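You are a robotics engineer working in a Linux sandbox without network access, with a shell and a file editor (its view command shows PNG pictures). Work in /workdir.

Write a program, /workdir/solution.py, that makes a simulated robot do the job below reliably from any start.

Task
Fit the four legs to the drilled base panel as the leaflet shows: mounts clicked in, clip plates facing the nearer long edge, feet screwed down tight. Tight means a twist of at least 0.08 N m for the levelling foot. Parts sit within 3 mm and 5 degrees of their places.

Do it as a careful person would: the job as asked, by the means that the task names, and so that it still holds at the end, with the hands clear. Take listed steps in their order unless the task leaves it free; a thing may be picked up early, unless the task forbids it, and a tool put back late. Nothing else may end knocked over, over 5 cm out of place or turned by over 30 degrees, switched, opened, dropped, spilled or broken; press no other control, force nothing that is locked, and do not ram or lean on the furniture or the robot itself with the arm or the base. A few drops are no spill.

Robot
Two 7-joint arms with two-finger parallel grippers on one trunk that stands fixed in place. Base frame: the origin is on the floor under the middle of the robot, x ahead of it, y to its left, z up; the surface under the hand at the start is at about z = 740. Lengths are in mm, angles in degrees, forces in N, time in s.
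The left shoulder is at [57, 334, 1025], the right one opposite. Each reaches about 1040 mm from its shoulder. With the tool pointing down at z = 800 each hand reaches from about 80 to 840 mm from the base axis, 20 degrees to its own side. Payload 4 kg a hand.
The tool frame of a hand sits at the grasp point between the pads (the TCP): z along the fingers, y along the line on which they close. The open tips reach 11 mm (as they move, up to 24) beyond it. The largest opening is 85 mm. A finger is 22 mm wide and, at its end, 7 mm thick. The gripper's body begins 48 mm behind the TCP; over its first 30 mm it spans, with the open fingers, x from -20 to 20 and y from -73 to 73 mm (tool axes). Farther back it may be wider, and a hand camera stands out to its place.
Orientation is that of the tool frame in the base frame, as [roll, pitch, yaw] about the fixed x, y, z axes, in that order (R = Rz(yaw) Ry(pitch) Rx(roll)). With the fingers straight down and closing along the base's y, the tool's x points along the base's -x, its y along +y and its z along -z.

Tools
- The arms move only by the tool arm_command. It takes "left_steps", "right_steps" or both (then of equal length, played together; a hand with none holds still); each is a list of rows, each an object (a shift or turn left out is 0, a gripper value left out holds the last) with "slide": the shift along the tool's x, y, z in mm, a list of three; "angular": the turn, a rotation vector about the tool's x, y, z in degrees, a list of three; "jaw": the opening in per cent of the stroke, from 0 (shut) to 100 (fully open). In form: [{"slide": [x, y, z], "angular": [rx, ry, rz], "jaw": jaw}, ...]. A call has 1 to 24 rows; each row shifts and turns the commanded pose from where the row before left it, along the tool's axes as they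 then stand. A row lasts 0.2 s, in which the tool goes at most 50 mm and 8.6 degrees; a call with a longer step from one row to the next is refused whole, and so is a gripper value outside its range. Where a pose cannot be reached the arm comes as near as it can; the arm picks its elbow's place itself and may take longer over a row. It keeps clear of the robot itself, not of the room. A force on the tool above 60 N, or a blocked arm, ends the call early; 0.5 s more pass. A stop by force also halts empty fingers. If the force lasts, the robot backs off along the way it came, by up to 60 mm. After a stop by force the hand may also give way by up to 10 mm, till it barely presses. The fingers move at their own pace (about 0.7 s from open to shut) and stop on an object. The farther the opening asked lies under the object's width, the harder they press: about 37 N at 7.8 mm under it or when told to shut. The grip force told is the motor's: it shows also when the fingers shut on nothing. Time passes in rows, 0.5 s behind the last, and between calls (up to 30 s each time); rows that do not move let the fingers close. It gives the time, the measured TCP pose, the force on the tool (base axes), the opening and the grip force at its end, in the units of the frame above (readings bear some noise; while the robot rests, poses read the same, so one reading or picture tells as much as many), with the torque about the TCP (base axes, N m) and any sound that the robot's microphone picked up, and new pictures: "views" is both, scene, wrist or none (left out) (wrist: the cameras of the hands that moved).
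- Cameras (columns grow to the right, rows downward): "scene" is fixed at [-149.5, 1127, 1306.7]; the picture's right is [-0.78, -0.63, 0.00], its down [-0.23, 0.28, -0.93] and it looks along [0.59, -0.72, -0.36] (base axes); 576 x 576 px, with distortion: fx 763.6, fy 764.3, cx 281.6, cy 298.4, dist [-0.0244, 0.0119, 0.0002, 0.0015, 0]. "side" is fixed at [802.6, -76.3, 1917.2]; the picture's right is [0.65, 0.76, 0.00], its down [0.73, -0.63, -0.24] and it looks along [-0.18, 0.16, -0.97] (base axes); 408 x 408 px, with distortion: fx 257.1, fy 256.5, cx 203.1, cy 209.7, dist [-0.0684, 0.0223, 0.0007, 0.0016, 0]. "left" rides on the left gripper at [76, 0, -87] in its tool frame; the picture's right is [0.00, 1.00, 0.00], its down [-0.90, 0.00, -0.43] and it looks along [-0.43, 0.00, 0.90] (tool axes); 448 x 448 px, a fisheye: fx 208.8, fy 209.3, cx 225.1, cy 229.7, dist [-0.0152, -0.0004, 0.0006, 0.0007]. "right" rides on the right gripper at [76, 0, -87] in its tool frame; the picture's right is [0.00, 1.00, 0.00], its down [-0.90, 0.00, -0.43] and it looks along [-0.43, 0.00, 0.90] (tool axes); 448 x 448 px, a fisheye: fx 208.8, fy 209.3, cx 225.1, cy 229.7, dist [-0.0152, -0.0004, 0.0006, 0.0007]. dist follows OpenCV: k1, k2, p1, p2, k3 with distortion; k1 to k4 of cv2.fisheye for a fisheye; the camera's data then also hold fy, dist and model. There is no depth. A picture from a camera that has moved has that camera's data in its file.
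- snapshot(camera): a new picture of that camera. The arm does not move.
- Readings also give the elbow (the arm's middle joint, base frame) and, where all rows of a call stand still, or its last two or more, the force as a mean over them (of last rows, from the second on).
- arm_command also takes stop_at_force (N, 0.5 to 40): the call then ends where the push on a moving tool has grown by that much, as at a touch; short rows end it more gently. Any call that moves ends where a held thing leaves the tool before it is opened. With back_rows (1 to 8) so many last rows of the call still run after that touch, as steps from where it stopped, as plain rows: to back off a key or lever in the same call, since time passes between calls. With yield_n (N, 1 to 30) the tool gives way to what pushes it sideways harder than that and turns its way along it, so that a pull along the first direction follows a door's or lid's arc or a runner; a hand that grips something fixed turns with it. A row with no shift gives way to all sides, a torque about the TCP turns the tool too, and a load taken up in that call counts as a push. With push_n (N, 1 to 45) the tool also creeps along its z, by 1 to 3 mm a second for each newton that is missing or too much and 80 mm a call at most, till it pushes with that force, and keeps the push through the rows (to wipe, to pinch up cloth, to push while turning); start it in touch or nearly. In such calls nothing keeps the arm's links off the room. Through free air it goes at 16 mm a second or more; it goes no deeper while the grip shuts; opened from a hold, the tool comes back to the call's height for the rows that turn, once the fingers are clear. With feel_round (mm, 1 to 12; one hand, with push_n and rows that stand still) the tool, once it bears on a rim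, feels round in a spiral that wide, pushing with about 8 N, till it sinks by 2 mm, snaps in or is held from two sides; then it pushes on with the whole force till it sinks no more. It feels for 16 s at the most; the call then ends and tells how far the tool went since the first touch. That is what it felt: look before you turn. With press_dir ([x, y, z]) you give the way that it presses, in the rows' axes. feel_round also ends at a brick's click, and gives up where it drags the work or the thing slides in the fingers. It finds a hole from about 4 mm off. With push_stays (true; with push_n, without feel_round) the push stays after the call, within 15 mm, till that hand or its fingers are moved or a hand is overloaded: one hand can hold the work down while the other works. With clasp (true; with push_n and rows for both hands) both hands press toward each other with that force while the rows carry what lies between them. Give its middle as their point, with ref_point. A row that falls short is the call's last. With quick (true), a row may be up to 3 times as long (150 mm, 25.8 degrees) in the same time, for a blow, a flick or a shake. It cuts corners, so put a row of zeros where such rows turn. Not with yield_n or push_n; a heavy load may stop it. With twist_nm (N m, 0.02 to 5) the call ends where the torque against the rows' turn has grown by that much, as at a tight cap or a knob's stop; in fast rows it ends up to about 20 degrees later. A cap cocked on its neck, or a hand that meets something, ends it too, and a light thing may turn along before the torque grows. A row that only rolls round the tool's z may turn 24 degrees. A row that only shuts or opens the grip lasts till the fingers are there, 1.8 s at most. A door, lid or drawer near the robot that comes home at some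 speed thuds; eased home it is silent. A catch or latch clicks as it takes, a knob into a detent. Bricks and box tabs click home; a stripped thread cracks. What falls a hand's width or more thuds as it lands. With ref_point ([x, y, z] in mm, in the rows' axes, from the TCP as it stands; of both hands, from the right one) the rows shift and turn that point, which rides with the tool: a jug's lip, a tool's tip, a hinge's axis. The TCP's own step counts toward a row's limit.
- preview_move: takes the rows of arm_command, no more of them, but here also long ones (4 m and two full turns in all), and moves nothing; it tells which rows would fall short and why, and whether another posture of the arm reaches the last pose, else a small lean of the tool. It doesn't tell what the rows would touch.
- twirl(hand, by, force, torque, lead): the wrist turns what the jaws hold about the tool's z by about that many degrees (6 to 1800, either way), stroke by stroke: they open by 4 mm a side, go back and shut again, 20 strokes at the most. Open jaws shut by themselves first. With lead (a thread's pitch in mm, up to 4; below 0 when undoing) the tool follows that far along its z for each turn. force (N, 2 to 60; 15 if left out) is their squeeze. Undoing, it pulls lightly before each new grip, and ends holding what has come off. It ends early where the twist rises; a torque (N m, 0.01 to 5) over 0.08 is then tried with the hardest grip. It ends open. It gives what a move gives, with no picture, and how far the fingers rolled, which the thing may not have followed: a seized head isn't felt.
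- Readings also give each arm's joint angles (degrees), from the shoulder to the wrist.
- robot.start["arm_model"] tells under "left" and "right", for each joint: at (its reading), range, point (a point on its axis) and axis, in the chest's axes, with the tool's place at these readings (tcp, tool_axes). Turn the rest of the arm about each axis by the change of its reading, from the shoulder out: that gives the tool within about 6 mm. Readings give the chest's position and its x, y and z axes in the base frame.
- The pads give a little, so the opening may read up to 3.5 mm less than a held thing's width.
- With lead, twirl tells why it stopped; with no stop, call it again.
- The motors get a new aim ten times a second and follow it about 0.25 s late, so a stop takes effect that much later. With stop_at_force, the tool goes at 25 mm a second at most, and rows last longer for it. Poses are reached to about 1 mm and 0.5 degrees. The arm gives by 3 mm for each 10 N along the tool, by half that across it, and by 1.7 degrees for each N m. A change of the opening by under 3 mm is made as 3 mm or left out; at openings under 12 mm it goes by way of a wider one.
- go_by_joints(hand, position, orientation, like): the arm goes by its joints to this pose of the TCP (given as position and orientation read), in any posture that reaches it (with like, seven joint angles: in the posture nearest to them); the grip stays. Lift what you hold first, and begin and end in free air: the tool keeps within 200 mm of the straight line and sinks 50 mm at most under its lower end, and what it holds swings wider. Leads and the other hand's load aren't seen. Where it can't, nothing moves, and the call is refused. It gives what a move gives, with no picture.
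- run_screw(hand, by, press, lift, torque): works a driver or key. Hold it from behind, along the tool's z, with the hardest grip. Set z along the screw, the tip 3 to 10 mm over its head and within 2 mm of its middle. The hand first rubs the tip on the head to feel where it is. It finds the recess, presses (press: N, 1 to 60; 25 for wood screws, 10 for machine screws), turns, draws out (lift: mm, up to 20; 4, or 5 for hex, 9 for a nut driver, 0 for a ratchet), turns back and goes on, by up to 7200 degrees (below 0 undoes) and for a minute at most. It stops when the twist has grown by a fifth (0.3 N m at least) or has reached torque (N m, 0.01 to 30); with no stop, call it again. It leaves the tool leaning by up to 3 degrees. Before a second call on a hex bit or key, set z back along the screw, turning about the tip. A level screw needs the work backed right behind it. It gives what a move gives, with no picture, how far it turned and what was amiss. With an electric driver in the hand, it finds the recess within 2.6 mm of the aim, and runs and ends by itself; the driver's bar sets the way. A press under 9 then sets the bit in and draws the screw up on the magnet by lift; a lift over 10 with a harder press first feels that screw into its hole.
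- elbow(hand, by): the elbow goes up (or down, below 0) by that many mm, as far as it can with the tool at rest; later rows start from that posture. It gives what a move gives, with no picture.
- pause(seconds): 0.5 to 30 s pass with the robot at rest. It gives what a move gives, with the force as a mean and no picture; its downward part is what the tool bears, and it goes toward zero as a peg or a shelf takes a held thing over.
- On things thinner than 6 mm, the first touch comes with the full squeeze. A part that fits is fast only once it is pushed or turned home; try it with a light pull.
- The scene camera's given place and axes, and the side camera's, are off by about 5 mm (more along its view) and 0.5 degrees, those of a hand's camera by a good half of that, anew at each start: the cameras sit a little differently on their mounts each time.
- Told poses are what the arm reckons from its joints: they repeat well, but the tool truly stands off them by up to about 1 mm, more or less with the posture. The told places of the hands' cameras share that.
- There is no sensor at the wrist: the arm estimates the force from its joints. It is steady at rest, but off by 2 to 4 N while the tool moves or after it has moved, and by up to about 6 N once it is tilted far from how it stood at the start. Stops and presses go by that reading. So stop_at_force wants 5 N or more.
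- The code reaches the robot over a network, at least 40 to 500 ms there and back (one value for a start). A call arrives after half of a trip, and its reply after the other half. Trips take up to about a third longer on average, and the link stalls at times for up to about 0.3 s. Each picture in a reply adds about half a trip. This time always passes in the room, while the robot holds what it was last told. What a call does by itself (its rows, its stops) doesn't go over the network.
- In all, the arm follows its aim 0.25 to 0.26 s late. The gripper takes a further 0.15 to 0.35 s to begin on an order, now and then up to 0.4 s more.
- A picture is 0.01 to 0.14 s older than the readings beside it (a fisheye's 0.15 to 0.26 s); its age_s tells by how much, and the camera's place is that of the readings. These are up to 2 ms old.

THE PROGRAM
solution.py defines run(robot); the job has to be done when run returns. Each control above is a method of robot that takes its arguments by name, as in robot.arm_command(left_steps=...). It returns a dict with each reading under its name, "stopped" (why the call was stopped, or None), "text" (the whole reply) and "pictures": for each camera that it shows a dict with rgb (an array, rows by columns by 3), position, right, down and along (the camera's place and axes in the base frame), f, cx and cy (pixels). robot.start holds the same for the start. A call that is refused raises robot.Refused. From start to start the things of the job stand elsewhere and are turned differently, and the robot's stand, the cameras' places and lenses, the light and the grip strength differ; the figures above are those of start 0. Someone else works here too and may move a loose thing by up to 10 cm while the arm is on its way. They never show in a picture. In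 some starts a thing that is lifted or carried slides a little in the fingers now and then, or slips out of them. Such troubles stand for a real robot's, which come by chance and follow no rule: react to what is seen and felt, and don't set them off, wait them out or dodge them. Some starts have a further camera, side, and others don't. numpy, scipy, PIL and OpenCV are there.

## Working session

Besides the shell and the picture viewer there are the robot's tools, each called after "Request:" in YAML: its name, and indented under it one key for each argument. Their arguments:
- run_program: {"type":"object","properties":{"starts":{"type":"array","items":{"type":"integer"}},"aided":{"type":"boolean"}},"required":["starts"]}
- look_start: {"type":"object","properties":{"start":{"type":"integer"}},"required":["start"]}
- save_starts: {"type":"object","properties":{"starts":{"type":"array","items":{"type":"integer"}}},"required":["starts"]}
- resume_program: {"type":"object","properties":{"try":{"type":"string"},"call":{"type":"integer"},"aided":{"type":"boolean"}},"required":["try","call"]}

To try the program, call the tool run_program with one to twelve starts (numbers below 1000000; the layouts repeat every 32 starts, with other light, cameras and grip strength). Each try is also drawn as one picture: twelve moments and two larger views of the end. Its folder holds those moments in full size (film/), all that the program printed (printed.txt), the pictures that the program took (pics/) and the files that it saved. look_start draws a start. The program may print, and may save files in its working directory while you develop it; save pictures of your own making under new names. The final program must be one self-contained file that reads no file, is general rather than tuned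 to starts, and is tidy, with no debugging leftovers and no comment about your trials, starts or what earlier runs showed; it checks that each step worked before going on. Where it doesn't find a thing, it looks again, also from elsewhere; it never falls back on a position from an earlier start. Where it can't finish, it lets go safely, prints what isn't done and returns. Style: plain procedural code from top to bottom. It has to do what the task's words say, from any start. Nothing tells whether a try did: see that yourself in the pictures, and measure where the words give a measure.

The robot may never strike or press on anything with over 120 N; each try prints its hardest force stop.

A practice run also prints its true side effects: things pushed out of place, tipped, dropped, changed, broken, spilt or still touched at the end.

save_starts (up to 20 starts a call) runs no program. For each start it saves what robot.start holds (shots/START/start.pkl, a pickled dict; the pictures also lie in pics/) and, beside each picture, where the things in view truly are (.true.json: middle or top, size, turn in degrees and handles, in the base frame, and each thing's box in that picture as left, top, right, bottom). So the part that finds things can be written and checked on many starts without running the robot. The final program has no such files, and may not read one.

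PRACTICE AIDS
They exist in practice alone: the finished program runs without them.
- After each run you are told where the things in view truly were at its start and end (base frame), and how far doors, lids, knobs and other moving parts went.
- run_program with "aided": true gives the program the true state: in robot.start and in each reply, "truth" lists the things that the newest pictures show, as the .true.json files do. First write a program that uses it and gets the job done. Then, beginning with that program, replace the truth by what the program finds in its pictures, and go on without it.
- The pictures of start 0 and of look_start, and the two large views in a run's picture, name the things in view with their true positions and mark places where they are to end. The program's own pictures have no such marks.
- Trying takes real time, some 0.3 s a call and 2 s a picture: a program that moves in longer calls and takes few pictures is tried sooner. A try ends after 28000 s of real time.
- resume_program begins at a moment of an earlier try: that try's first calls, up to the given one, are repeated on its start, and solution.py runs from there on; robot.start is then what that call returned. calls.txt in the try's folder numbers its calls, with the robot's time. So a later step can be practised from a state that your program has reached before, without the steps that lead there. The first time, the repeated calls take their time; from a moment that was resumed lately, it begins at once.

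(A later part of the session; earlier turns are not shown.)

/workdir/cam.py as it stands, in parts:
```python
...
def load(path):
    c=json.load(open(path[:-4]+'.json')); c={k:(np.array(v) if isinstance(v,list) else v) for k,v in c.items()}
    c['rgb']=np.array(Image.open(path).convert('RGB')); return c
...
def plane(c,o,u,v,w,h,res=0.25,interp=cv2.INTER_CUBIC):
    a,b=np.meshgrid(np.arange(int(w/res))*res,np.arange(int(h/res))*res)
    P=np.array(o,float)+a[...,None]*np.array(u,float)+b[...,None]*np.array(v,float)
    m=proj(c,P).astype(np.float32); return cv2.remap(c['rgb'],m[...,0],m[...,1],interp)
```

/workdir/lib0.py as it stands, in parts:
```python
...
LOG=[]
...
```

View /workdir/v/a.png

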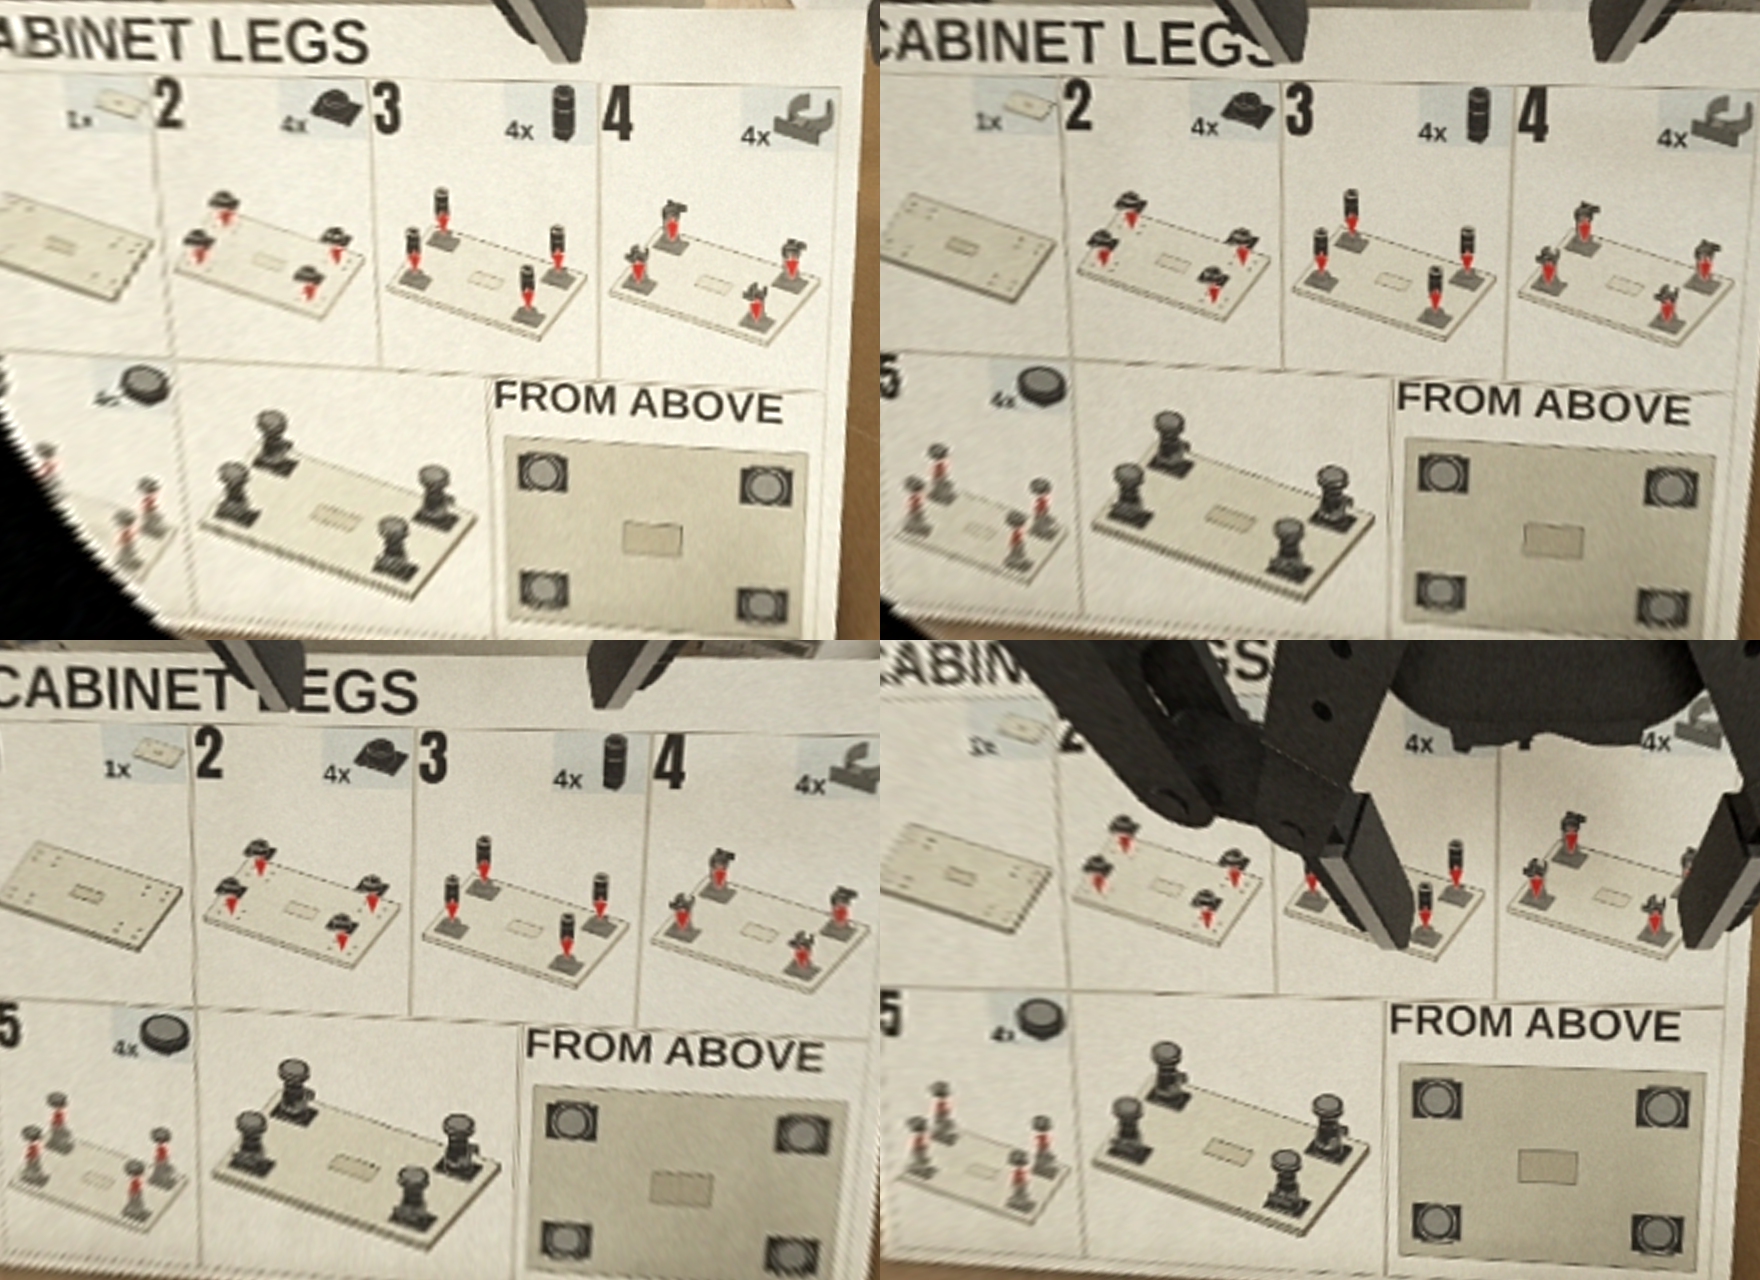

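View /workdir/v/b.png

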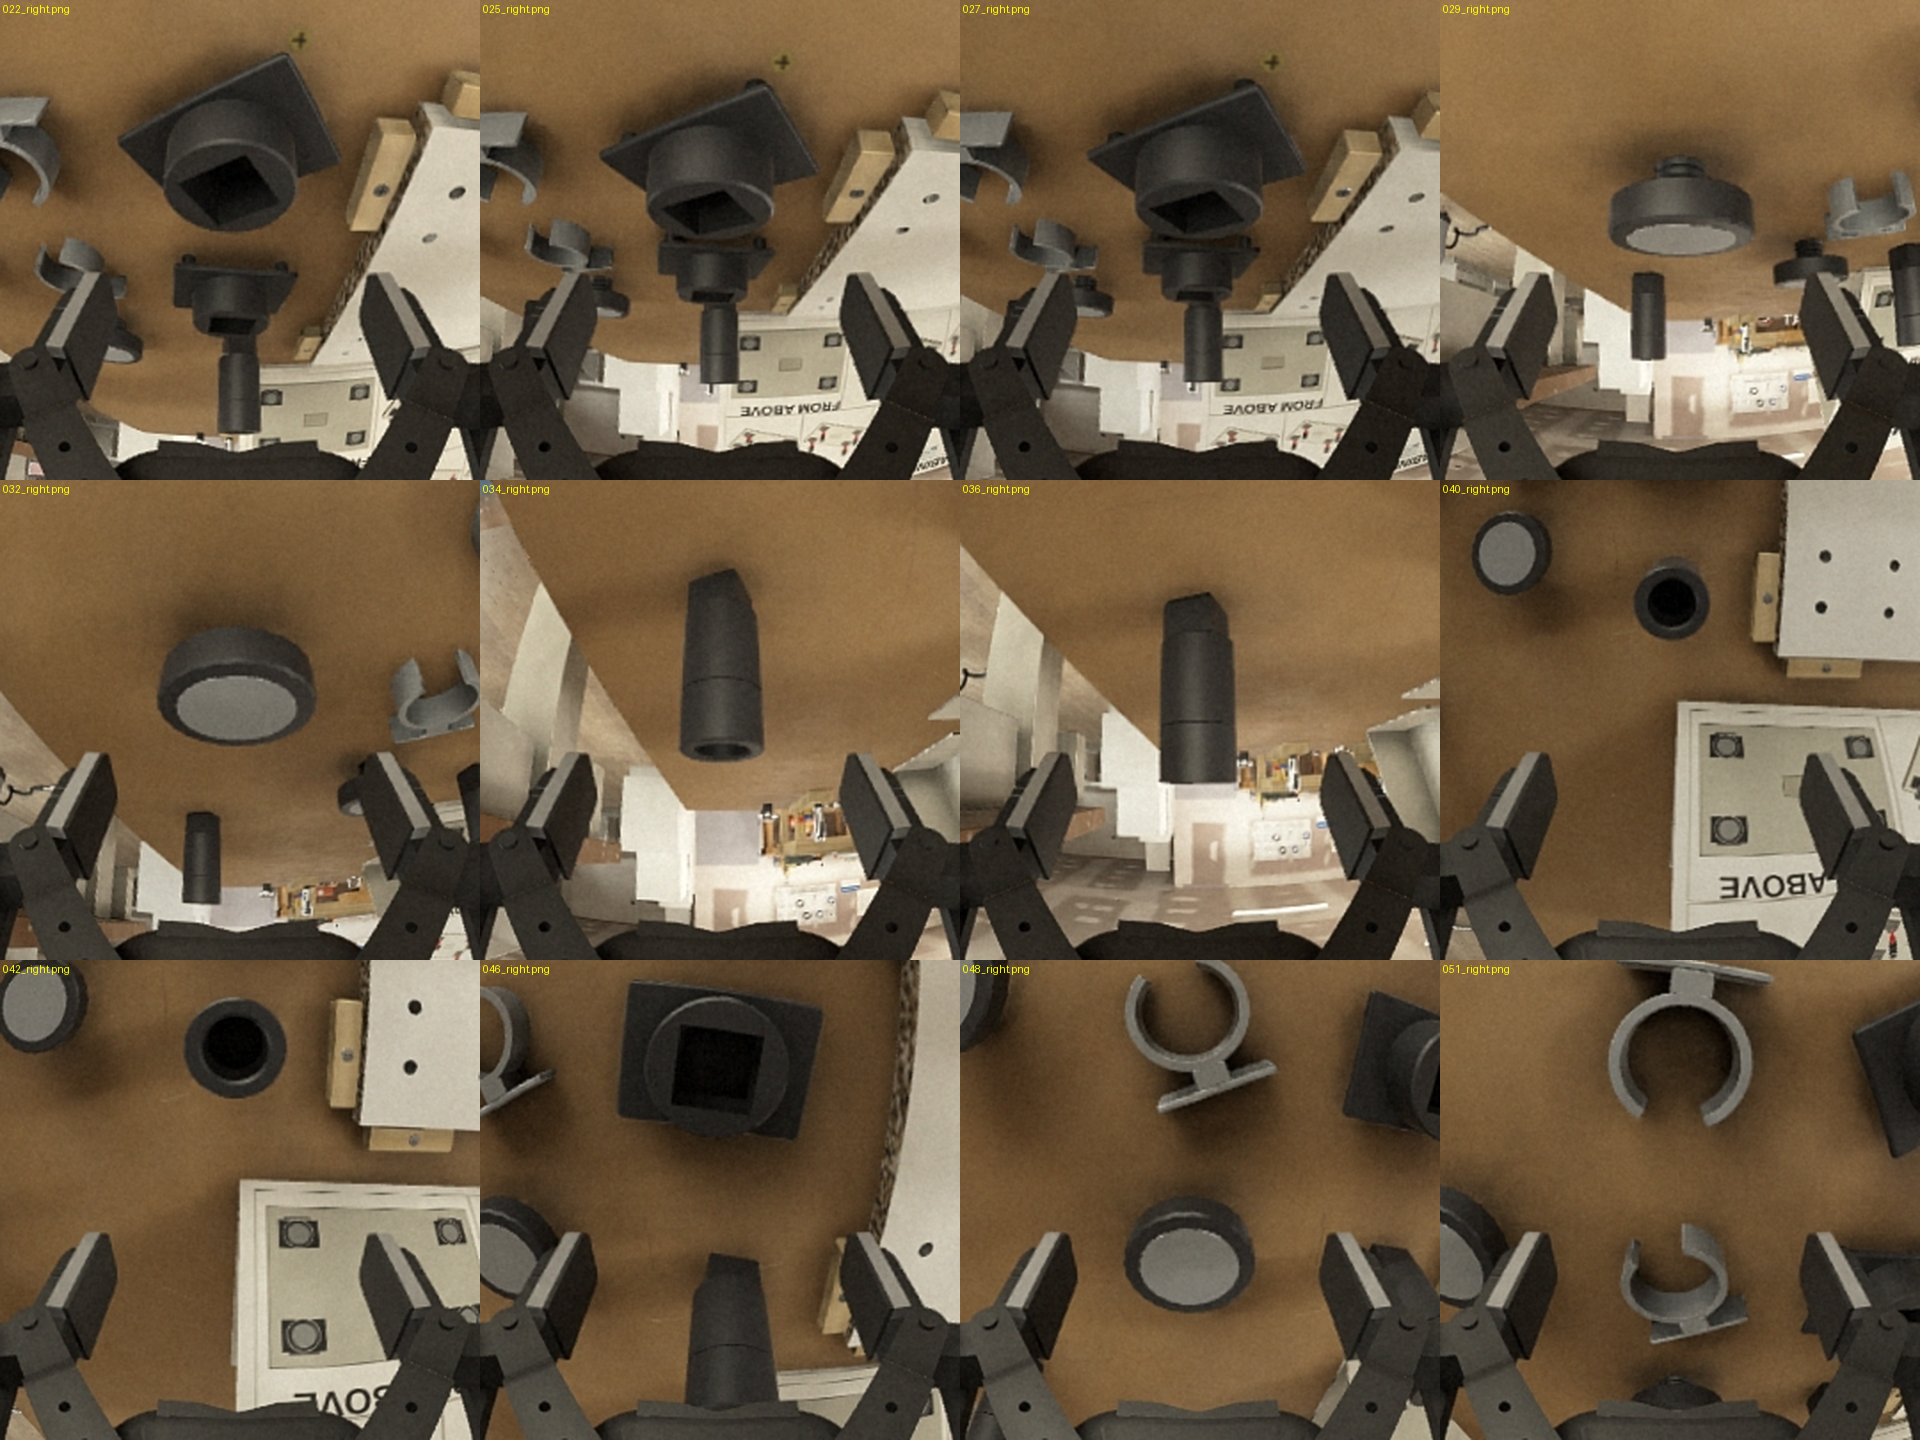

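```bash
cd /workdir; cat > t1.py <<'EOF'
from cam import *
import pickle
from scipy.spatial.transform import Rotation as Rot
for s in range(0,32,3):
  d=pickle.load(open(f'shots/{s}/start.pkl','rb'))
  for h in ('left','right'):
    c=d['pictures'][h]
    R=Rot.from_euler('xyz',d[h+'_orientation'],degrees=True).as_matrix()
    g=cv2.cvtColor(c['rgb'],cv2.COLOR_RGB2GRAY).astype(np.float32)
    out=[]
    for (u,v) in [(137.6,382.4),(312,382)]:
        w=cv2.GaussianBlur(g,(0,0),1.5)-cv2.GaussianBlur(g,(0,0),4); x0,y0=int(u)-12,int(v)-12
        w=w[y0:y0+25,x0:x0+25]; j,i=np.unravel_index(w.argmin(),w.shape); out.append((int(x0+i),int(y0+j)))
    print(s,h,(R.T@(c['position']-d[h+'_position'])).round(1),(R.T@c['along']).round(4),(R.T@c['right']).round(4),out,c['f'],c['cx'],c['cy'])
ims=[]
for s in range(32):
  d=pickle.load(open(f'shots/{s}/start.pkl','rb'))
  a=plane(d['pictures']['left'],[1000,700,758],[0,-1,0],[-1,0,0],1400,660,3.5)
  b=plane(d['pictures']['right'],[1000,700,758],[0,-1,0],[-1,0,0],1400,660,3.5)
  a[:,190:]=b[:,190:]
  ims.append(a)
Image.fromarray(np.vstack([np.hstack(ims[i*4:i*4+4]) for i in range(8)])).save('v/a.png')
EOF
python3 t1.py
```

```text
0 left [ 77.4   0.4 -86.2] [-4.296e-01 -8.000e-04  9.031e-01] [-2.6e-03  1.0e+00 -3.0e-04] [(135, 388), (308, 389)] 208.8 225.1 229.7
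0 right [ 77.   -1.3 -86.6] [-4.307e-01 -2.000e-04  9.025e-01] [-2.4e-03  1.0e+00 -9.0e-04] [(137, 382), (309, 383)] 208.8 225.1 229.7
3 left [ 75.4   0.4 -86.1] [-4.306e-01 -7.000e-04  9.025e-01] [-3.e-04  1.e+00  6.e-04] [(125, 386), (319, 381)] 208.8 225.1 229.7
3 right [ 76.5   1.2 -86.3] [-4.300e-01  3.000e-04  9.028e-01] [ 1.e-04  1.e+00 -2.e-04] [(141, 386), (316, 383)] 208.8 225.1 229.7
6 left [ 77.7  -0.4 -85.9] [-4.313e-01  4.000e-04  9.022e-01] [ 6.e-04  1.e+00 -0.e+00] [(139, 370), (324, 374)] 208.8 225.1 229.7
6 right [ 76.6  -2.  -86.2] [-4.310e-01 -1.000e-04  9.023e-01] [1.1e-03 1.0e+00 7.0e-04] [(132, 381), (309, 383)] 208.8 225.1 229.7
9 left [ 75.6  -0.7 -86.5] [-4.288e-01 -7.000e-04  9.034e-01] [0.0016 1.     0.0015] [(138, 388), (322, 373)] 208.8 225.1 229.7
9 right [ 75.3   0.3 -86.6] [-4.285e-01  1.000e-04  9.035e-01] [1.3e-03 1.0e+00 5.0e-04] [(133, 386), (311, 387)] 208.8 225.1 229.7
12 left [ 76.4   1.5 -85.9] [-4.300e-01  5.000e-04  9.028e-01] [ 5.e-04  1.e+00 -2.e-04] [(141, 373), (306, 373)] 208.8 225.1 229.7
12 right [ 77.4   0.2 -86.3] [-0.4295  0.0012  0.9031] [ 3.0e-04  1.0e+00 -1.3e-03] [(136, 380), (306, 382)] 208.8 225.1 229.7
15 left [ 77.2  -0.5 -86.1] [-4.284e-01 -6.000e-04  9.036e-01] [-5.e-04  1.e+00  5.e-04] [(137, 376), (300, 379)] 208.8 225.1 229.7
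15 right [ 75.5  -0.8 -86.5] [-4.291e-01 -7.000e-04  9.033e-01] [1.e-04 1.e+00 9.e-04] [(138, 370), (324, 388)] 208.8 225.1 229.7
18 left [ 75.7  -0.7 -86.4] [-0.4312 -0.      0.9023] [-7.e-04  1.e+00 -2.e-04] [(132, 378), (314, 378)] 208.8 225.1 229.7
18 right [ 75.5   0.5 -86.7] [-4.306e-01  4.000e-04  9.026e-01] [ 4.e-04  1.e+00 -2.e-04] [(146, 377), (310, 376)] 208.8 225.1 229.7
21 left [ 77.1   0.3 -86.5] [-0.4301  0.      0.9028] [2.e-04 1.e+00 0.e+00] [(138, 378), (320, 375)] 208.8 225.1 229.7
21 right [ 77.   -0.7 -86.4] [-4.298e-01 -7.000e-04  9.030e-01] [2.e-04 1.e+00 8.e-04] [(142, 380), (310, 379)] 208.8 225.1 229.7
24 left [ 77.6  -0.4 -85.9] [-4.302e-01 -3.000e-04  9.027e-01] [-6.e-04  1.e+00  1.e-04] [(147, 373), (321, 370)] 208.8 225.1 229.7
24 right [ 75.7  -1.3 -86.3] [-4.301e-01 -5.000e-04  9.028e-01] [-4.e-04  1.e+00  5.e-04] [(131, 376), (322, 374)] 208.8 225.1 229.7
27 left [ 77.1  -0.4 -86.2] [-0.4305 -0.0016  0.9026] [-6.0e-04  1.0e+00  1.4e-03] [(138, 387), (324, 385)] 208.8 225.1 229.7
27 right [ 75.9  -1.1 -86.5] [-0.4309 -0.0016  0.9025] [-9.0e-04  1.0e+00  1.3e-03] [(149, 377), (320, 372)] 208.8 225.1 229.7
30 left [ 76.6  -1.2 -85.9] [-0.4313 -0.001   0.9022] [-1.e-04  1.e+00  1.e-03] [(136, 375), (306, 375)] 208.8 225.1 229.7
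30 right [ 74.6  -0.6 -86.2] [-0.4313 -0.0017  0.9022] [-3.0e-04  1.0e+00  1.5e-03] [(130, 379), (301, 383)] 208.8 225.1 229.7
```

View /workdir/v/a.png

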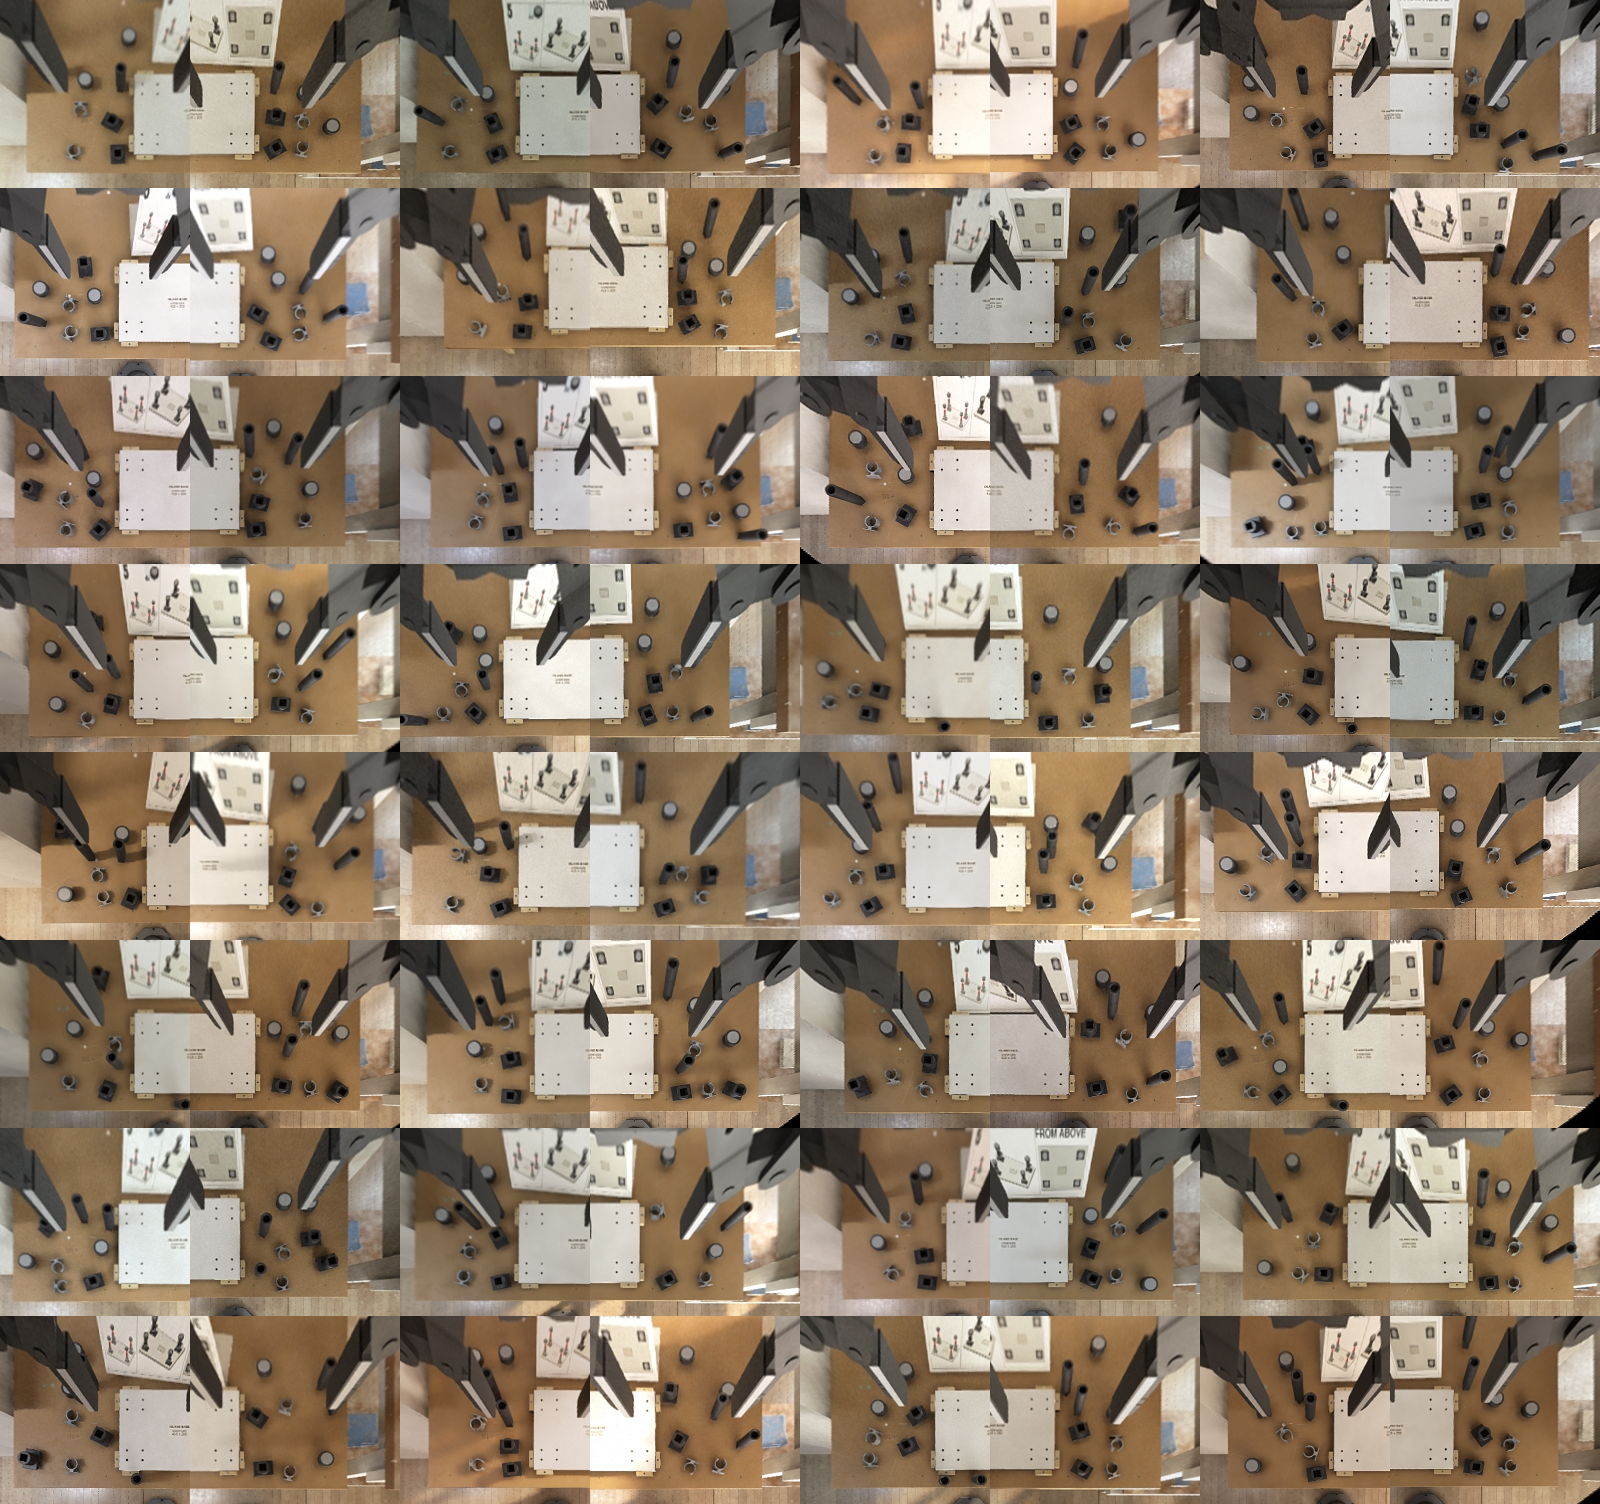

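```bash
cd /workdir; cat > t2.py <<'EOF'
from cam import *
import pickle
from scipy.spatial.transform import Rotation as Rot
L=pickle.load(open('runs/003_start0/log.pkl','rb'))
print(L[0].keys())
def fk(m,q,chest):
    R=np.eye(3);t=np.zeros(3)
    for a,p,ax,qq in zip(m['at'],m['point'],m['axis'],q):
        Rj=Rot.from_rotvec(np.array(ax)/np.linalg.norm(ax)*np.radians(qq-a)).as_matrix(); p=np.array(p)
        t=t+R@(p-Rj@p); R=R@Rj
    return R@np.array(m['tcp'])+t+chest
m=pickle.load(open('shots/0/start.pkl','rb'))['arm_model']['right']
for d in L:
    h='right'; c=d['pictures'][h]
    if h+'_orientation' not in d: print(d.keys()); break
    R=Rot.from_euler('xyz',d[h+'_orientation'],degrees=True).as_matrix()
    print((R.T@(c['position']-d[h+'_position'])).round(1),(R.T@c['along']).round(4),(R.T@c['right']).round(4), (fk(m,d[h+'_joint angles'],d['chest position'])-d[h+'_position']).round(1))
EOF
python3 t2.py; cat runs/003_start0/printed.txt | grep "^right \[" | cut -c1-90; for f in runs/003_start0/pics/*right.json; do cut -c1-150 $f; echo; done
```

```text
dict_keys(['stopped', 'text', 'taken', 'truth', 'pictures'])
dict_keys(['stopped', 'text', 'taken', 'truth', 'pictures'])
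right [ 700 -110  930] -> [700.7, -110.4, 929.9] [-179.9, 24.9, 179.9] [7.5, 44.1, -30.4, 
right [700   0 930] -> [699.5, 0.7, 930.1] [179.8, 25.1, -179.8] [20.3, 50.3, -28.7, 60.9,
right [700 110 930] -> [700.6, 109.2, 930.6] [180.0, 25.2, 179.9] [33.6, 61.0, -26.9, 36.6
right [680 110 850] -> [679.1, 111.1, 848.9] [-179.7, 24.8, 180.0] [33.5, 62.1, -24.4, 49.
right [680   0 850] -> [680.4, 0.8, 850.2] [179.9, 25.0, -179.9] [22.2, 52.7, -24.0, 70.9,
right [ 680 -110  850] -> [679.2, -110.6, 849.5] [179.8, 25.1, -179.9] [10.2, 46.6, -24.2,
right [560   0 950] -> [561.2, 0.4, 950.6] [180.0, 0.3, 179.7] [18.1, 48.8, -37.1, 57.6, 2
right [560   0 950] -> [558.9, 0.1, 949.5] [180.0, -22.1, 179.9] [26.5, 67.6, -14.3, 14.1,
right [ 500 -120  810] -> [500.1, -120.4, 810.0] [179.7, 0.1, -179.7] [6.1, 44.5, -31.0, 9
right [ 482 -257  810] -> [481.5, -256.0, 810.1] [179.9, 0.0, 179.9] [-12.2, 39.5, -32.6, 
right [ 484 -354  800] -> [484.1, -354.2, 800.2] [180.0, 0.1, 179.9] [-25.6, 40.6, -33.0, 
right [ 556 -448  810] -> [555.9, -448.6, 810.6] [180.0, -0.1, 179.8] [-34.9, 48.4, -36.7,
right [ 556 -448  900] -> [555.3, -446.9, 901.4] [-179.7, 0.2, 179.9] [-38.6, 42.3, -44.7,
right [ 697 -253  900] -> [696.9, -253.5, 899.0] [-180.0, -0.1, -179.7] [-6.7, 58.1, -39.8
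right [ 697 -253  850] -> [696.6, -253.5, 849.2] [-180.0, -0.1, -179.8] [-7.3, 60.6, -38.8
{"position": [348.5, -176.2, 1149.2], "right": [0.0024, 1.0, 0.0009], "down": [0.9025, -0.0025, 0.4307], "along": [0.4307, -0.0002, -0.9025], "f": 208

{"position": [594.3, -111.1, 976.3], "right": [0.0049, 1.0, -0.0015], "down": [0.638, -0.002, 0.77], "along": [0.77, -0.0047, -0.638], "f": 208.8, "cx

{"position": [593.2, -1.5, 976.5], "right": [-0.003, 1.0, 0.0037], "down": [0.6349, -0.001, 0.7725], "along": [0.7725, 0.0047, -0.6349], "f": 208.8, "

{"position": [594.1, 107.8, 976.1], "right": [0.0036, 1.0, 0.001], "down": [0.6334, -0.003, 0.7738], "along": [0.7738, -0.0021, -0.6334], "f": 208.8, 

{"position": [572.9, 109.8, 895.0], "right": [0.0041, 1.0, -0.0037], "down": [0.6388, 0.0002, 0.7695], "along": [0.7695, -0.0055, -0.6388], "f": 208.8

{"position": [573.9, -0.6, 896.3], "right": [-0.0008, 1.0, 0.0021], "down": [0.6357, -0.0012, 0.772], "along": [0.772, 0.002, -0.6357], "f": 208.8, "c

{"position": [572.6, -112.2, 895.5], "right": [-0.0012, 1.0, 0.0028], "down": [0.6357, -0.0014, 0.772], "along": [0.772, 0.0027, -0.6357], "f": 208.8,

{"position": [483.6, -0.6, 1036.2], "right": [0.0067, 1.0, 0.0006], "down": [0.9011, -0.0063, 0.4337], "along": [0.4337, -0.0024, -0.9011], "f": 208.8

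{"position": [520.3, -1.2, 1058.1], "right": [0.0046, 1.0, 0.0012], "down": [0.9983, -0.0046, 0.0583], "along": [0.0583, 0.0009, -0.9983], "f": 208.8,

{"position": [423.3, -122.2, 896.1], "right": [-0.0028, 1.0, 0.0048], "down": [0.9022, 0.0005, 0.4314], "along": [0.4314, 0.0055, -0.9022], "f": 208.8

{"position": [404.9, -257.6, 896.4], "right": [0.0051, 1.0, 0.0022], "down": [0.9027, -0.0056, 0.4304], "along": [0.4304, -0.0002, -0.9027], "f": 208.

{"position": [406.9, -355.3, 886.3], "right": [0.0045, 1.0, -0.0005], "down": [0.9022, -0.0038, 0.4313], "along": [0.4313, -0.0024, -0.9022], "f": 208

{"position": [479.1, -449.9, 897.2], "right": [0.0049, 1.0, -0.0002], "down": [0.9034, -0.0044, 0.4289], "along": [0.4288, -0.0023, -0.9034], "f": 208

{"position": [620.1, -255.1, 936.0], "right": [-0.0014, 1.0, 0.0013], "down": [0.9038, 0.0008, 0.428], "along": [0.428, 0.0018, -0.9038], "f": 208.8, 
```

```bash
cd /workdir; cat > solution.py <<'EOF'
import numpy as np, pickle
from scipy.spatial.transform import Rotation as Rot
DOWN = np.diag([-1.,1.,-1.])
def Rof(o): return Rot.from_euler('xyz', o, degrees=True).as_matrix()
def down(yaw=0, pitch=0): return Rot.from_euler('y',-pitch,degrees=True).as_matrix() @ Rot.from_euler('z',yaw,degrees=True).as_matrix() @ DOWN
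S={};LOG=[]
def upd(r):
    S.update({k:v for k,v in r.items() if k!='pictures'}); return r
def pose(h): return np.array(S[h+'_position'],float), Rof(S[h+'_orientation'])
def rows_to(p,R,p1,R1,step=45,ang=8):
    rv=Rot.from_matrix(R.T@R1).as_rotvec()
    n=int(max(1,np.ceil(np.linalg.norm(p1-p)/step),np.ceil(np.degrees(np.linalg.norm(rv))/ang)))
    out=[]
    for i in range(n):
        Ri=R@Rot.from_rotvec(rv*i/n).as_matrix()
        out.append({'slide':(Ri.T@(p1-p)/n).tolist(),'angular':np.degrees(rv/n).tolist()})
    return out
def move(robot,h,p1,R1,views='none'):
    p,R=pose(h)
    rows=rows_to(p,R,np.array(p1,float),R1)
    while rows:
        c,rows=rows[:24],rows[24:]
        r=upd(robot.arm_command(**{h+'_steps':c},views=views if not rows else 'none'))
    print(h,np.round(p1,1),'->',S[h+'_position'],S[h+'_orientation'],S[h+'_joint angles'],S['time'],r['stopped'])
    return r
def snap(robot,h,tag=''):
    upd(robot.pause(seconds=0.5))
    r=upd(robot.snapshot(camera=h)); LOG.append(dict(S,hand=h,tag=tag,pic=r['pictures'][h])); return r
def run(robot):
    upd(robot.start)
    move(robot,'left',[480,450,1050],down())
    h='right'
    move(robot,h,[560,-100,900],down())
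    for d in [[0,0,0]]*2+[[0.3,0,0]]*6+[[0,-0.5,0]]*5+[[0,0,1]]*3+[[-2,0,0],[2,0,0],[0,0,0]]:
        upd(robot.arm_command(right_steps=[{'slide':d}])); print(d,S['right_position'],S['right_orientation'],S['right_wrist_force'],S['time'])
    for d in [[0,0,.3]]*4+[[.3,0,0]]*4:
        upd(robot.arm_command(right_steps=[{'angular':d}])); print(d,S['right_position'],S['right_orientation'],S['right_wrist_force'],S['time'])
    for h,sg in (('right',-1),('left',1)):
        for yaw in (0,90,180,270):
            move(robot,h,[600,20+sg*60,880],down(sg*yaw)); snap(robot,h,'cal')
        for yaw in (180,90,0):
            move(robot,h,[530,20+sg*150,820],down(sg*yaw)); snap(robot,h,'cal')
        move(robot,h,[660,20+sg*80,860],down(0,25)); snap(robot,h,'cal')
        move(robot,h,[660,20+sg*80,880],down(sg*90,0))
        move(robot,h,[660,20+sg*80,880],down(sg*180,25)); snap(robot,h,'cal')
        move(robot,h,[600,20+sg*80,950],down(sg*90,0)); snap(robot,h,'cal')
        move(robot,h,[600,20+sg*80,950],down(0,0)); snap(robot,h,'cal')
        for t in robot.start['truth']:
            x,y,z=t['centre']
            if y*sg>0 and x<750 and h=='right':
                zz=t['foot_top_z'][1]+30
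                move(robot,h,[x,y,900],down(sg*10))
                for yaw in (10,100,190,280):
                    move(robot,h,[x,y,max(zz,810)],down(sg*yaw)); snap(robot,h,t)
                move(robot,h,[x,y,900],down(sg*150))
        move(robot,h,[480,sg*450,1050],down(sg*10))
    pickle.dump(LOG,open('log.pkl','wb'))
EOF
```

```text
(no output)
```

Request:
run_program:
  starts: [0]
  aided: true

```text
start 0: the program ran to its end; ended at 284 s after 197 calls; force stops 0; side effects: none; picture: runs/005_start0/film.png
truly, at the start (base frame, mm): leg tube middle [746.0, 508.0, 782.0], turned -77.0 degrees; kickboard clip middle [472.0, 449.0, 748.0], turned -113.0 degrees; leg tube middle [789.0, -480.0, 782.0], turned -68.0 degrees; kickboard clip middle [484.0, -354.0, 748.0], turned -98.0 degrees; leg tube middle [703.0, 283.0, 782.0], turned -8.0 degrees; kickboard clip middle [624.0, 424.0, 748.0], turned 88.0 degrees; leg tube middle [697.0, -253.0, 782.0], turned -13.0 degrees; kickboard clip middle [581.0, -355.0, 748.0], turned 111.0 degrees; leg mount middle [465.0, 292.0, 757.0], turned -177.0 degrees; levelling foot middle [716.0, 403.0, 755.0], turned 165.0 degrees; leg mount middle [482.0, -257.0, 757.0], turned -60.0 degrees; levelling foot middle [556.0, -448.0, 755.0], turned -114.0 degrees; leg mount middle [577.0, 311.0, 757.0], turned -119.0 degrees; levelling foot middle [866.0, 255.0, 755.0], turned -106.0 degrees; leg mount middle [592.0, -258.0, 757.0], turned 81.0 degrees; levelling foot middle [672.0, -357.0, 755.0], turned -117.0 degrees
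truly, at the end (base frame, mm): leg tube middle [746.0, 508.0, 782.0], turned -77.0 degrees; kickboard clip middle [472.0, 449.0, 748.0], turned -113.0 degrees; leg tube middle [789.0, -480.0, 782.0], turned -68.0 degrees; kickboard clip middle [484.0, -354.0, 748.0], turned -98.0 degrees; leg tube middle [703.0, 283.0, 782.0], turned -8.0 degrees; kickboard clip middle [624.0, 424.0, 748.0], turned 88.0 degrees; leg tube middle [697.0, -253.0, 782.0], turned -13.0 degrees; kickboard clip middle [581.0, -355.0, 748.0], turned 111.0 degrees; leg mount middle [465.0, 292.0, 757.0], turned -177.0 degrees; levelling foot middle [716.0, 403.0, 755.0], turned 165.0 degrees; leg mount middle [482.0, -257.0, 757.0], turned -60.0 degrees; levelling foot middle [556.0, -448.0, 755.0], turned -114.0 degrees; leg mount middle [577.0, 311.0, 757.0], turned -119.0 degrees; levelling foot middle [866.0, 255.0, 755.0], turned -106.0 degrees; leg mount middle [592.0, -258.0, 757.0], turned 81.0 degrees; levelling foot middle [663.0, -439.0, 755.0], turned -113.0 degrees
 38.8, 21.3, 80.5, -14.5, 63.3, 33.5] 204.6 None
right [ 672. -357.  900.] -> [671.9, -357.5, 899.9] [179.9, -0.1, 170.0] [-8.3, 49.0, -12.7, 59.2, 9.9, 72.8, 166.9] 208.8 None
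right [ 672. -357.  810.] -> [672.3, -356.6, 810.0] [180.0, 0.0, 169.9] [-7.5, 54.4, -10.5, 65.4, 9.7, 61.1, 166.5] 209.8 None
right [ 672. -357.  810.] -> [671.9, -356.5, 809.7] [179.9, 0.1, 80.0] [2.3, 53.7, 10.5, 66.3, -9.6, 60.8, 88.6] 213.9 None
right [ 672. -357.  810.] -> [671.4, -356.8, 810.3] [-179.9, 0.0, -9.8] [11.6, 55.9, 31.0, 66.7, -28.2, 64.5, 10.2] 218.0 None
right [ 672. -357.  810.] -> [671.3, -356.3, 809.1] [-180.0, -0.1, -100.4] [19.4, 60.9, 50.6, 67.4, -45.5, 71.0, -70.8] 222.1 None
right [ 672. -357.  900.] -> [671.8, -356.8, 899.7] [179.7, 0.2, 30.1] [8.6, 49.3, 25.3, 60.4, -19.3, 74.1, 44.0] 227.2 None
right [ 480 -450 1050] -> [480.4, -450.2, 1050.3] [179.9, 0.1, 170.0] [-38.8, 21.2, -33.0, 83.2, 11.5, 79.0, 175.4] 231.6 None
left [600  80 880] -> [600.4, 81.3, 880.2] [-180.0, 0.1, 180.0] [3.4, 55.9, -49.9, 65.5, 40.9, 75.3, 130.5] 234.9 None
left [600  80 880] -> [599.5, 78.1, 879.6] [179.7, 0.0, -89.9] [10.8, 50.8, -30.8, 65.2, 24.8, 70.4, 49.5] 239.8 None
left [600  80 880] -> [599.9, 80.0, 879.3] [-179.9, 0.0, -0.3] [19.8, 47.4, -10.4, 66.2, 8.4, 67.2, -29.9] 243.9 None
left [600  80 880] -> [599.8, 80.1, 880.9] [179.9, 0.0, 90.3] [30.6, 46.6, 12.1, 67.1, -9.5, 67.2, -108.8] 248.1 None
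left [530 170 820] -> [529.8, 169.6, 819.8] [-179.9, -0.2, -0.3] [11.1, 40.7, -12.3, 93.9, 11.2, 46.4, -27.9] 252.2 None
left [530 170 820] -> [529.9, 170.4, 819.6] [-180.0, -0.1, -89.9] [-3.2, 45.9, -36.3, 93.2, 32.7, 51.9, 44.4] 256.3 None
left [530 170 820] -> [529.8, 170.5, 819.4] [-179.8, -0.3, 179.9] [-12.9, 54.9, -57.2, 92.5, 50.7, 62.2, 121.3] 260.4 None
left [660 100 860] -> [659.8, 99.7, 859.1] [179.9, 24.8, 179.9] [-0.1, 52.0, -48.4, 86.3, 69.6, 51.0, 106.2] 263.0 None
left [660 100 880] -> [660.1, 100.4, 880.2] [-179.9, 0.2, -90.1] [6.8, 59.4, -41.0, 50.6, 35.2, 79.7, 52.2] 267.2 None
left [660 100 880] -> [660.6, 100.3, 878.7] [179.6, -24.9, 0.2] [19.7, 40.6, -10.1, 86.4, 31.1, 34.2, -49.2] 270.9 None
left [600 100 950] -> [600.4, 100.3, 950.0] [-179.9, 0.0, -90.1] [4.2, 48.9, -44.3, 61.0, 32.2, 81.1, 47.7] 275.2 None
left [600 100 950] -> [600.4, 99.8, 950.7] [180.0, -0.1, 179.9] [-0.7, 55.2, -62.6, 60.3, 46.8, 87.5, 130.2] 280.0 None
left [ 480  450 1050] -> [479.1, 450.0, 1051.6] [179.9, 0.2, -170.2] [-59.0, 37.7, -79.2, 82.7, 37.1, 89.1, 152.2] 283.9 None
```

```bash
cd /workdir; head -50 runs/005_start0/printed.txt
```

```text
left [ 480  450 1050] -> [479.6, 450.9, 1050.7] [-179.8, 0.1, 179.9] [-56.8, 32.6, -69.1, 82.6, 30.1, 85.2, 168.6] 1.4 None
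right [ 560 -100  900] -> [560.2, -100.8, 900.7] [-180.0, 0.0, -180.0] [5.1, 45.1, -37.3, 75.7, 27.5, 68.1, 135.6] 3.7 None
[0, 0, 0] [560.0, -99.3, 899.7] [-180.0, 0.0, -180.0] [0.3, 0.1, 1.2] 5.2
[0, 0, 0] [560.1, -99.4, 899.8] [-180.0, 0.0, -180.0] [0.2, 0.0, 1.1] 6.0
[0.3, 0, 0] [560.1, -99.4, 899.8] [-180.0, 0.0, -180.0] [0.3, 0.0, 1.2] 6.8
[0.3, 0, 0] [559.3, -100.1, 899.9] [-180.0, 0.0, -180.0] [0.3, 0.0, 1.0] 7.5
[0.3, 0, 0] [559.3, -100.0, 899.9] [-180.0, 0.0, -180.0] [0.3, 0.0, 1.0] 8.3
[0.3, 0, 0] [559.3, -100.0, 899.9] [-180.0, 0.0, -180.0] [0.3, 0.0, 1.1] 9.1
[0.3, 0, 0] [558.6, -99.7, 900.6] [-180.0, 0.1, -180.0] [0.0, -0.3, 1.3] 9.8
[0.3, 0, 0] [558.7, -99.7, 900.8] [-180.0, 0.0, -180.0] [-0.4, -0.3, 1.0] 10.6
[0, -0.5, 0] [558.7, -99.7, 900.7] [-180.0, 0.0, -180.0] [-0.4, -0.3, 0.9] 11.4
[0, -0.5, 0] [557.9, -100.8, 900.6] [-180.0, 0.0, -180.0] [0.2, 0.4, 0.9] 12.1
[0, -0.5, 0] [558.7, -101.6, 900.8] [-180.0, 0.0, -180.0] [0.0, 0.6, 1.1] 12.9
[0, -0.5, 0] [558.6, -101.5, 900.6] [-180.0, 0.0, -180.0] [0.0, 0.6, 1.2] 13.7
[0, -0.5, 0] [558.7, -102.3, 900.8] [-180.0, 0.1, -180.0] [0.0, 0.3, 1.8] 14.4
[0, 0, 1] [558.7, -102.6, 899.3] [-180.0, 0.0, -180.0] [-0.6, 0.4, 2.5] 15.2
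[0, 0, 1] [558.6, -102.7, 898.4] [-180.0, 0.0, -180.0] [-0.3, 0.5, 2.7] 16.0
[0, 0, 1] [558.6, -102.6, 897.3] [-180.0, 0.0, -180.0] [-0.4, 0.1, 3.1] 16.8
[-2, 0, 0] [560.9, -102.0, 897.4] [-180.0, 0.0, -180.0] [-0.5, -0.4, 2.5] 17.5
[2, 0, 0] [558.5, -102.9, 897.0] [-180.0, 0.0, -180.0] [-0.8, 0.0, 1.3] 18.3
[0, 0, 0] [558.7, -102.7, 897.2] [-180.0, 0.0, -180.0] [-0.8, 0.0, 1.3] 19.1
[0, 0, 0.3] [558.6, -102.7, 897.1] [-180.0, 0.0, -180.0] [-0.7, 0.0, 1.3] 19.8
[0, 0, 0.3] [557.8, -101.8, 897.2] [-180.0, 0.0, 179.5] [-0.4, 0.1, 1.3] 20.6
[0, 0, 0.3] [558.4, -102.4, 897.1] [180.0, 0.0, 178.9] [-0.8, 0.1, 0.5] 21.4
[0, 0, 0.3] [558.1, -102.1, 897.2] [180.0, 0.0, 179.0] [-0.7, 0.0, 0.5] 22.1
[0.3, 0, 0] [558.1, -102.1, 897.1] [180.0, 0.0, 179.0] [-0.8, -0.1, 0.5] 22.9
[0.3, 0, 0] [558.4, -102.0, 897.2] [-179.3, 0.0, 179.0] [-0.4, -1.1, 0.5] 23.6
[0.3, 0, 0] [558.1, -102.0, 897.1] [-179.3, 0.0, 179.0] [-0.3, -1.2, 0.5] 24.4
[0.3, 0, 0] [558.1, -102.1, 897.1] [-178.9, 0.3, 179.0] [0.0, -1.0, 0.4] 25.2
right [600 -40 880] -> [600.5, -40.1, 879.6] [-179.6, -0.4, 179.8] [13.8, 54.4, -35.0, 59.3, 29.1, 74.7, 135.1] 26.1 None
right [600 -40 880] -> [600.0, -40.0, 881.5] [-179.9, 0.1, 89.8] [21.4, 50.4, -15.4, 60.5, 12.6, 70.7, 54.2] 30.3 None
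right [600 -40 880] -> [600.8, -40.7, 880.1] [-179.7, -0.2, 0.0] [30.2, 48.9, 5.0, 61.9, -4.3, 69.1, -25.4] 34.5 None
right [600 -40 880] -> [599.4, -39.8, 879.5] [-179.9, 0.1, -90.2] [39.6, 50.2, 25.5, 62.5, -20.5, 71.2, -106.0] 38.6 None
right [ 530 -130  820] -> [528.9, -130.0, 821.1] [179.8, 0.0, -0.1] [24.3, 41.1, 2.0, 91.0, -1.5, 48.0, -21.9] 42.7 None
right [ 530 -130  820] -> [531.1, -129.6, 819.5] [179.9, 0.0, 90.0] [9.6, 43.9, -22.3, 90.2, 20.2, 49.8, 50.7] 46.8 None
right [ 530 -130  820] -> [529.8, -130.4, 819.7] [180.0, 0.0, -180.0] [-2.4, 50.3, -44.8, 89.8, 40.2, 57.1, 125.3] 50.9 None
right [660 -60 860] -> [660.2, -59.7, 859.3] [-179.7, 24.5, -179.6] [11.4, 49.0, -33.8, 81.8, 56.6, 45.9, 111.6] 53.5 None
right [660 -60 880] -> [660.0, -59.8, 880.3] [179.9, -0.3, 90.0] [15.6, 58.7, -25.8, 45.6, 22.1, 79.0, 56.0] 57.7 None
right [660 -60 880] -> [659.6, -60.3, 880.2] [179.8, -24.8, 0.1] [33.6, 42.0, 6.7, 82.2, 13.3, 35.0, -39.0] 60.8 None
right [600 -60 950] -> [599.6, -60.1, 949.9] [179.9, -0.1, 89.9] [15.3, 47.2, -26.7, 56.7, 19.6, 79.8, 52.2] 65.0 None
right [600 -60 950] -> [600.1, -60.0, 949.4] [-179.7, 0.0, -179.7] [8.9, 51.8, -46.0, 55.8, 34.9, 84.2, 134.6] 69.1 None
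right [ 484. -354.  900.] -> [483.7, -353.5, 898.5] [179.8, 0.0, 170.1] [-37.0, 35.2, -51.1, 102.4, 31.7, 58.0, 143.7] 72.4 None
right [ 484. -354.  810.] -> [483.6, -354.1, 809.9] [179.9, -0.2, 170.1] [-31.8, 43.1, -43.4, 107.9, 40.5, 46.0, 136.5] 73.4 None
right [ 484. -354.  810.] -> [484.4, -354.9, 809.9] [-179.9, -0.1, 79.7] [-17.1, 36.4, -19.6, 108.4, 18.5, 38.3, 66.1] 77.5 None
right [ 484. -354.  810.] -> [484.0, -352.8, 810.0] [180.0, -0.3, -10.0] [0.5, 34.2, 5.3, 109.6, -4.9, 36.2, -2.1] 81.6 None
right [ 484. -354.  810.] -> [484.0, -354.1, 810.3] [179.9, 0.3, -100.2] [17.0, 36.7, 30.1, 109.8, -27.7, 40.9, -70.5] 85.8 None
right [ 484. -354.  900.] -> [484.2, -353.8, 900.9] [179.7, 0.2, 29.8] [-4.7, 25.2, -2.2, 103.2, 1.6, 51.6, 31.6] 90.9 None
right [ 697. -253.  900.] -> [697.2, -252.9, 899.9] [179.5, -0.1, 170.2] [-4.9, 56.5, -32.9, 49.2, 26.8, 80.1, 150.6] 95.1 None
right [ 697. -253.  855.] -> [696.8, -253.1, 855.4] [-179.8, -0.1, 170.1] [-4.9, 58.7, -31.8, 53.0, 28.0, 74.7, 149.0] 96.0 None
right [ 697. -253.  855.] -> [697.6, -253.0, 854.3] [180.0, 0.2, 79.8] [1.8, 56.0, -13.2, 53.4, 11.7, 71.8, 66.8] 100.1 None
```

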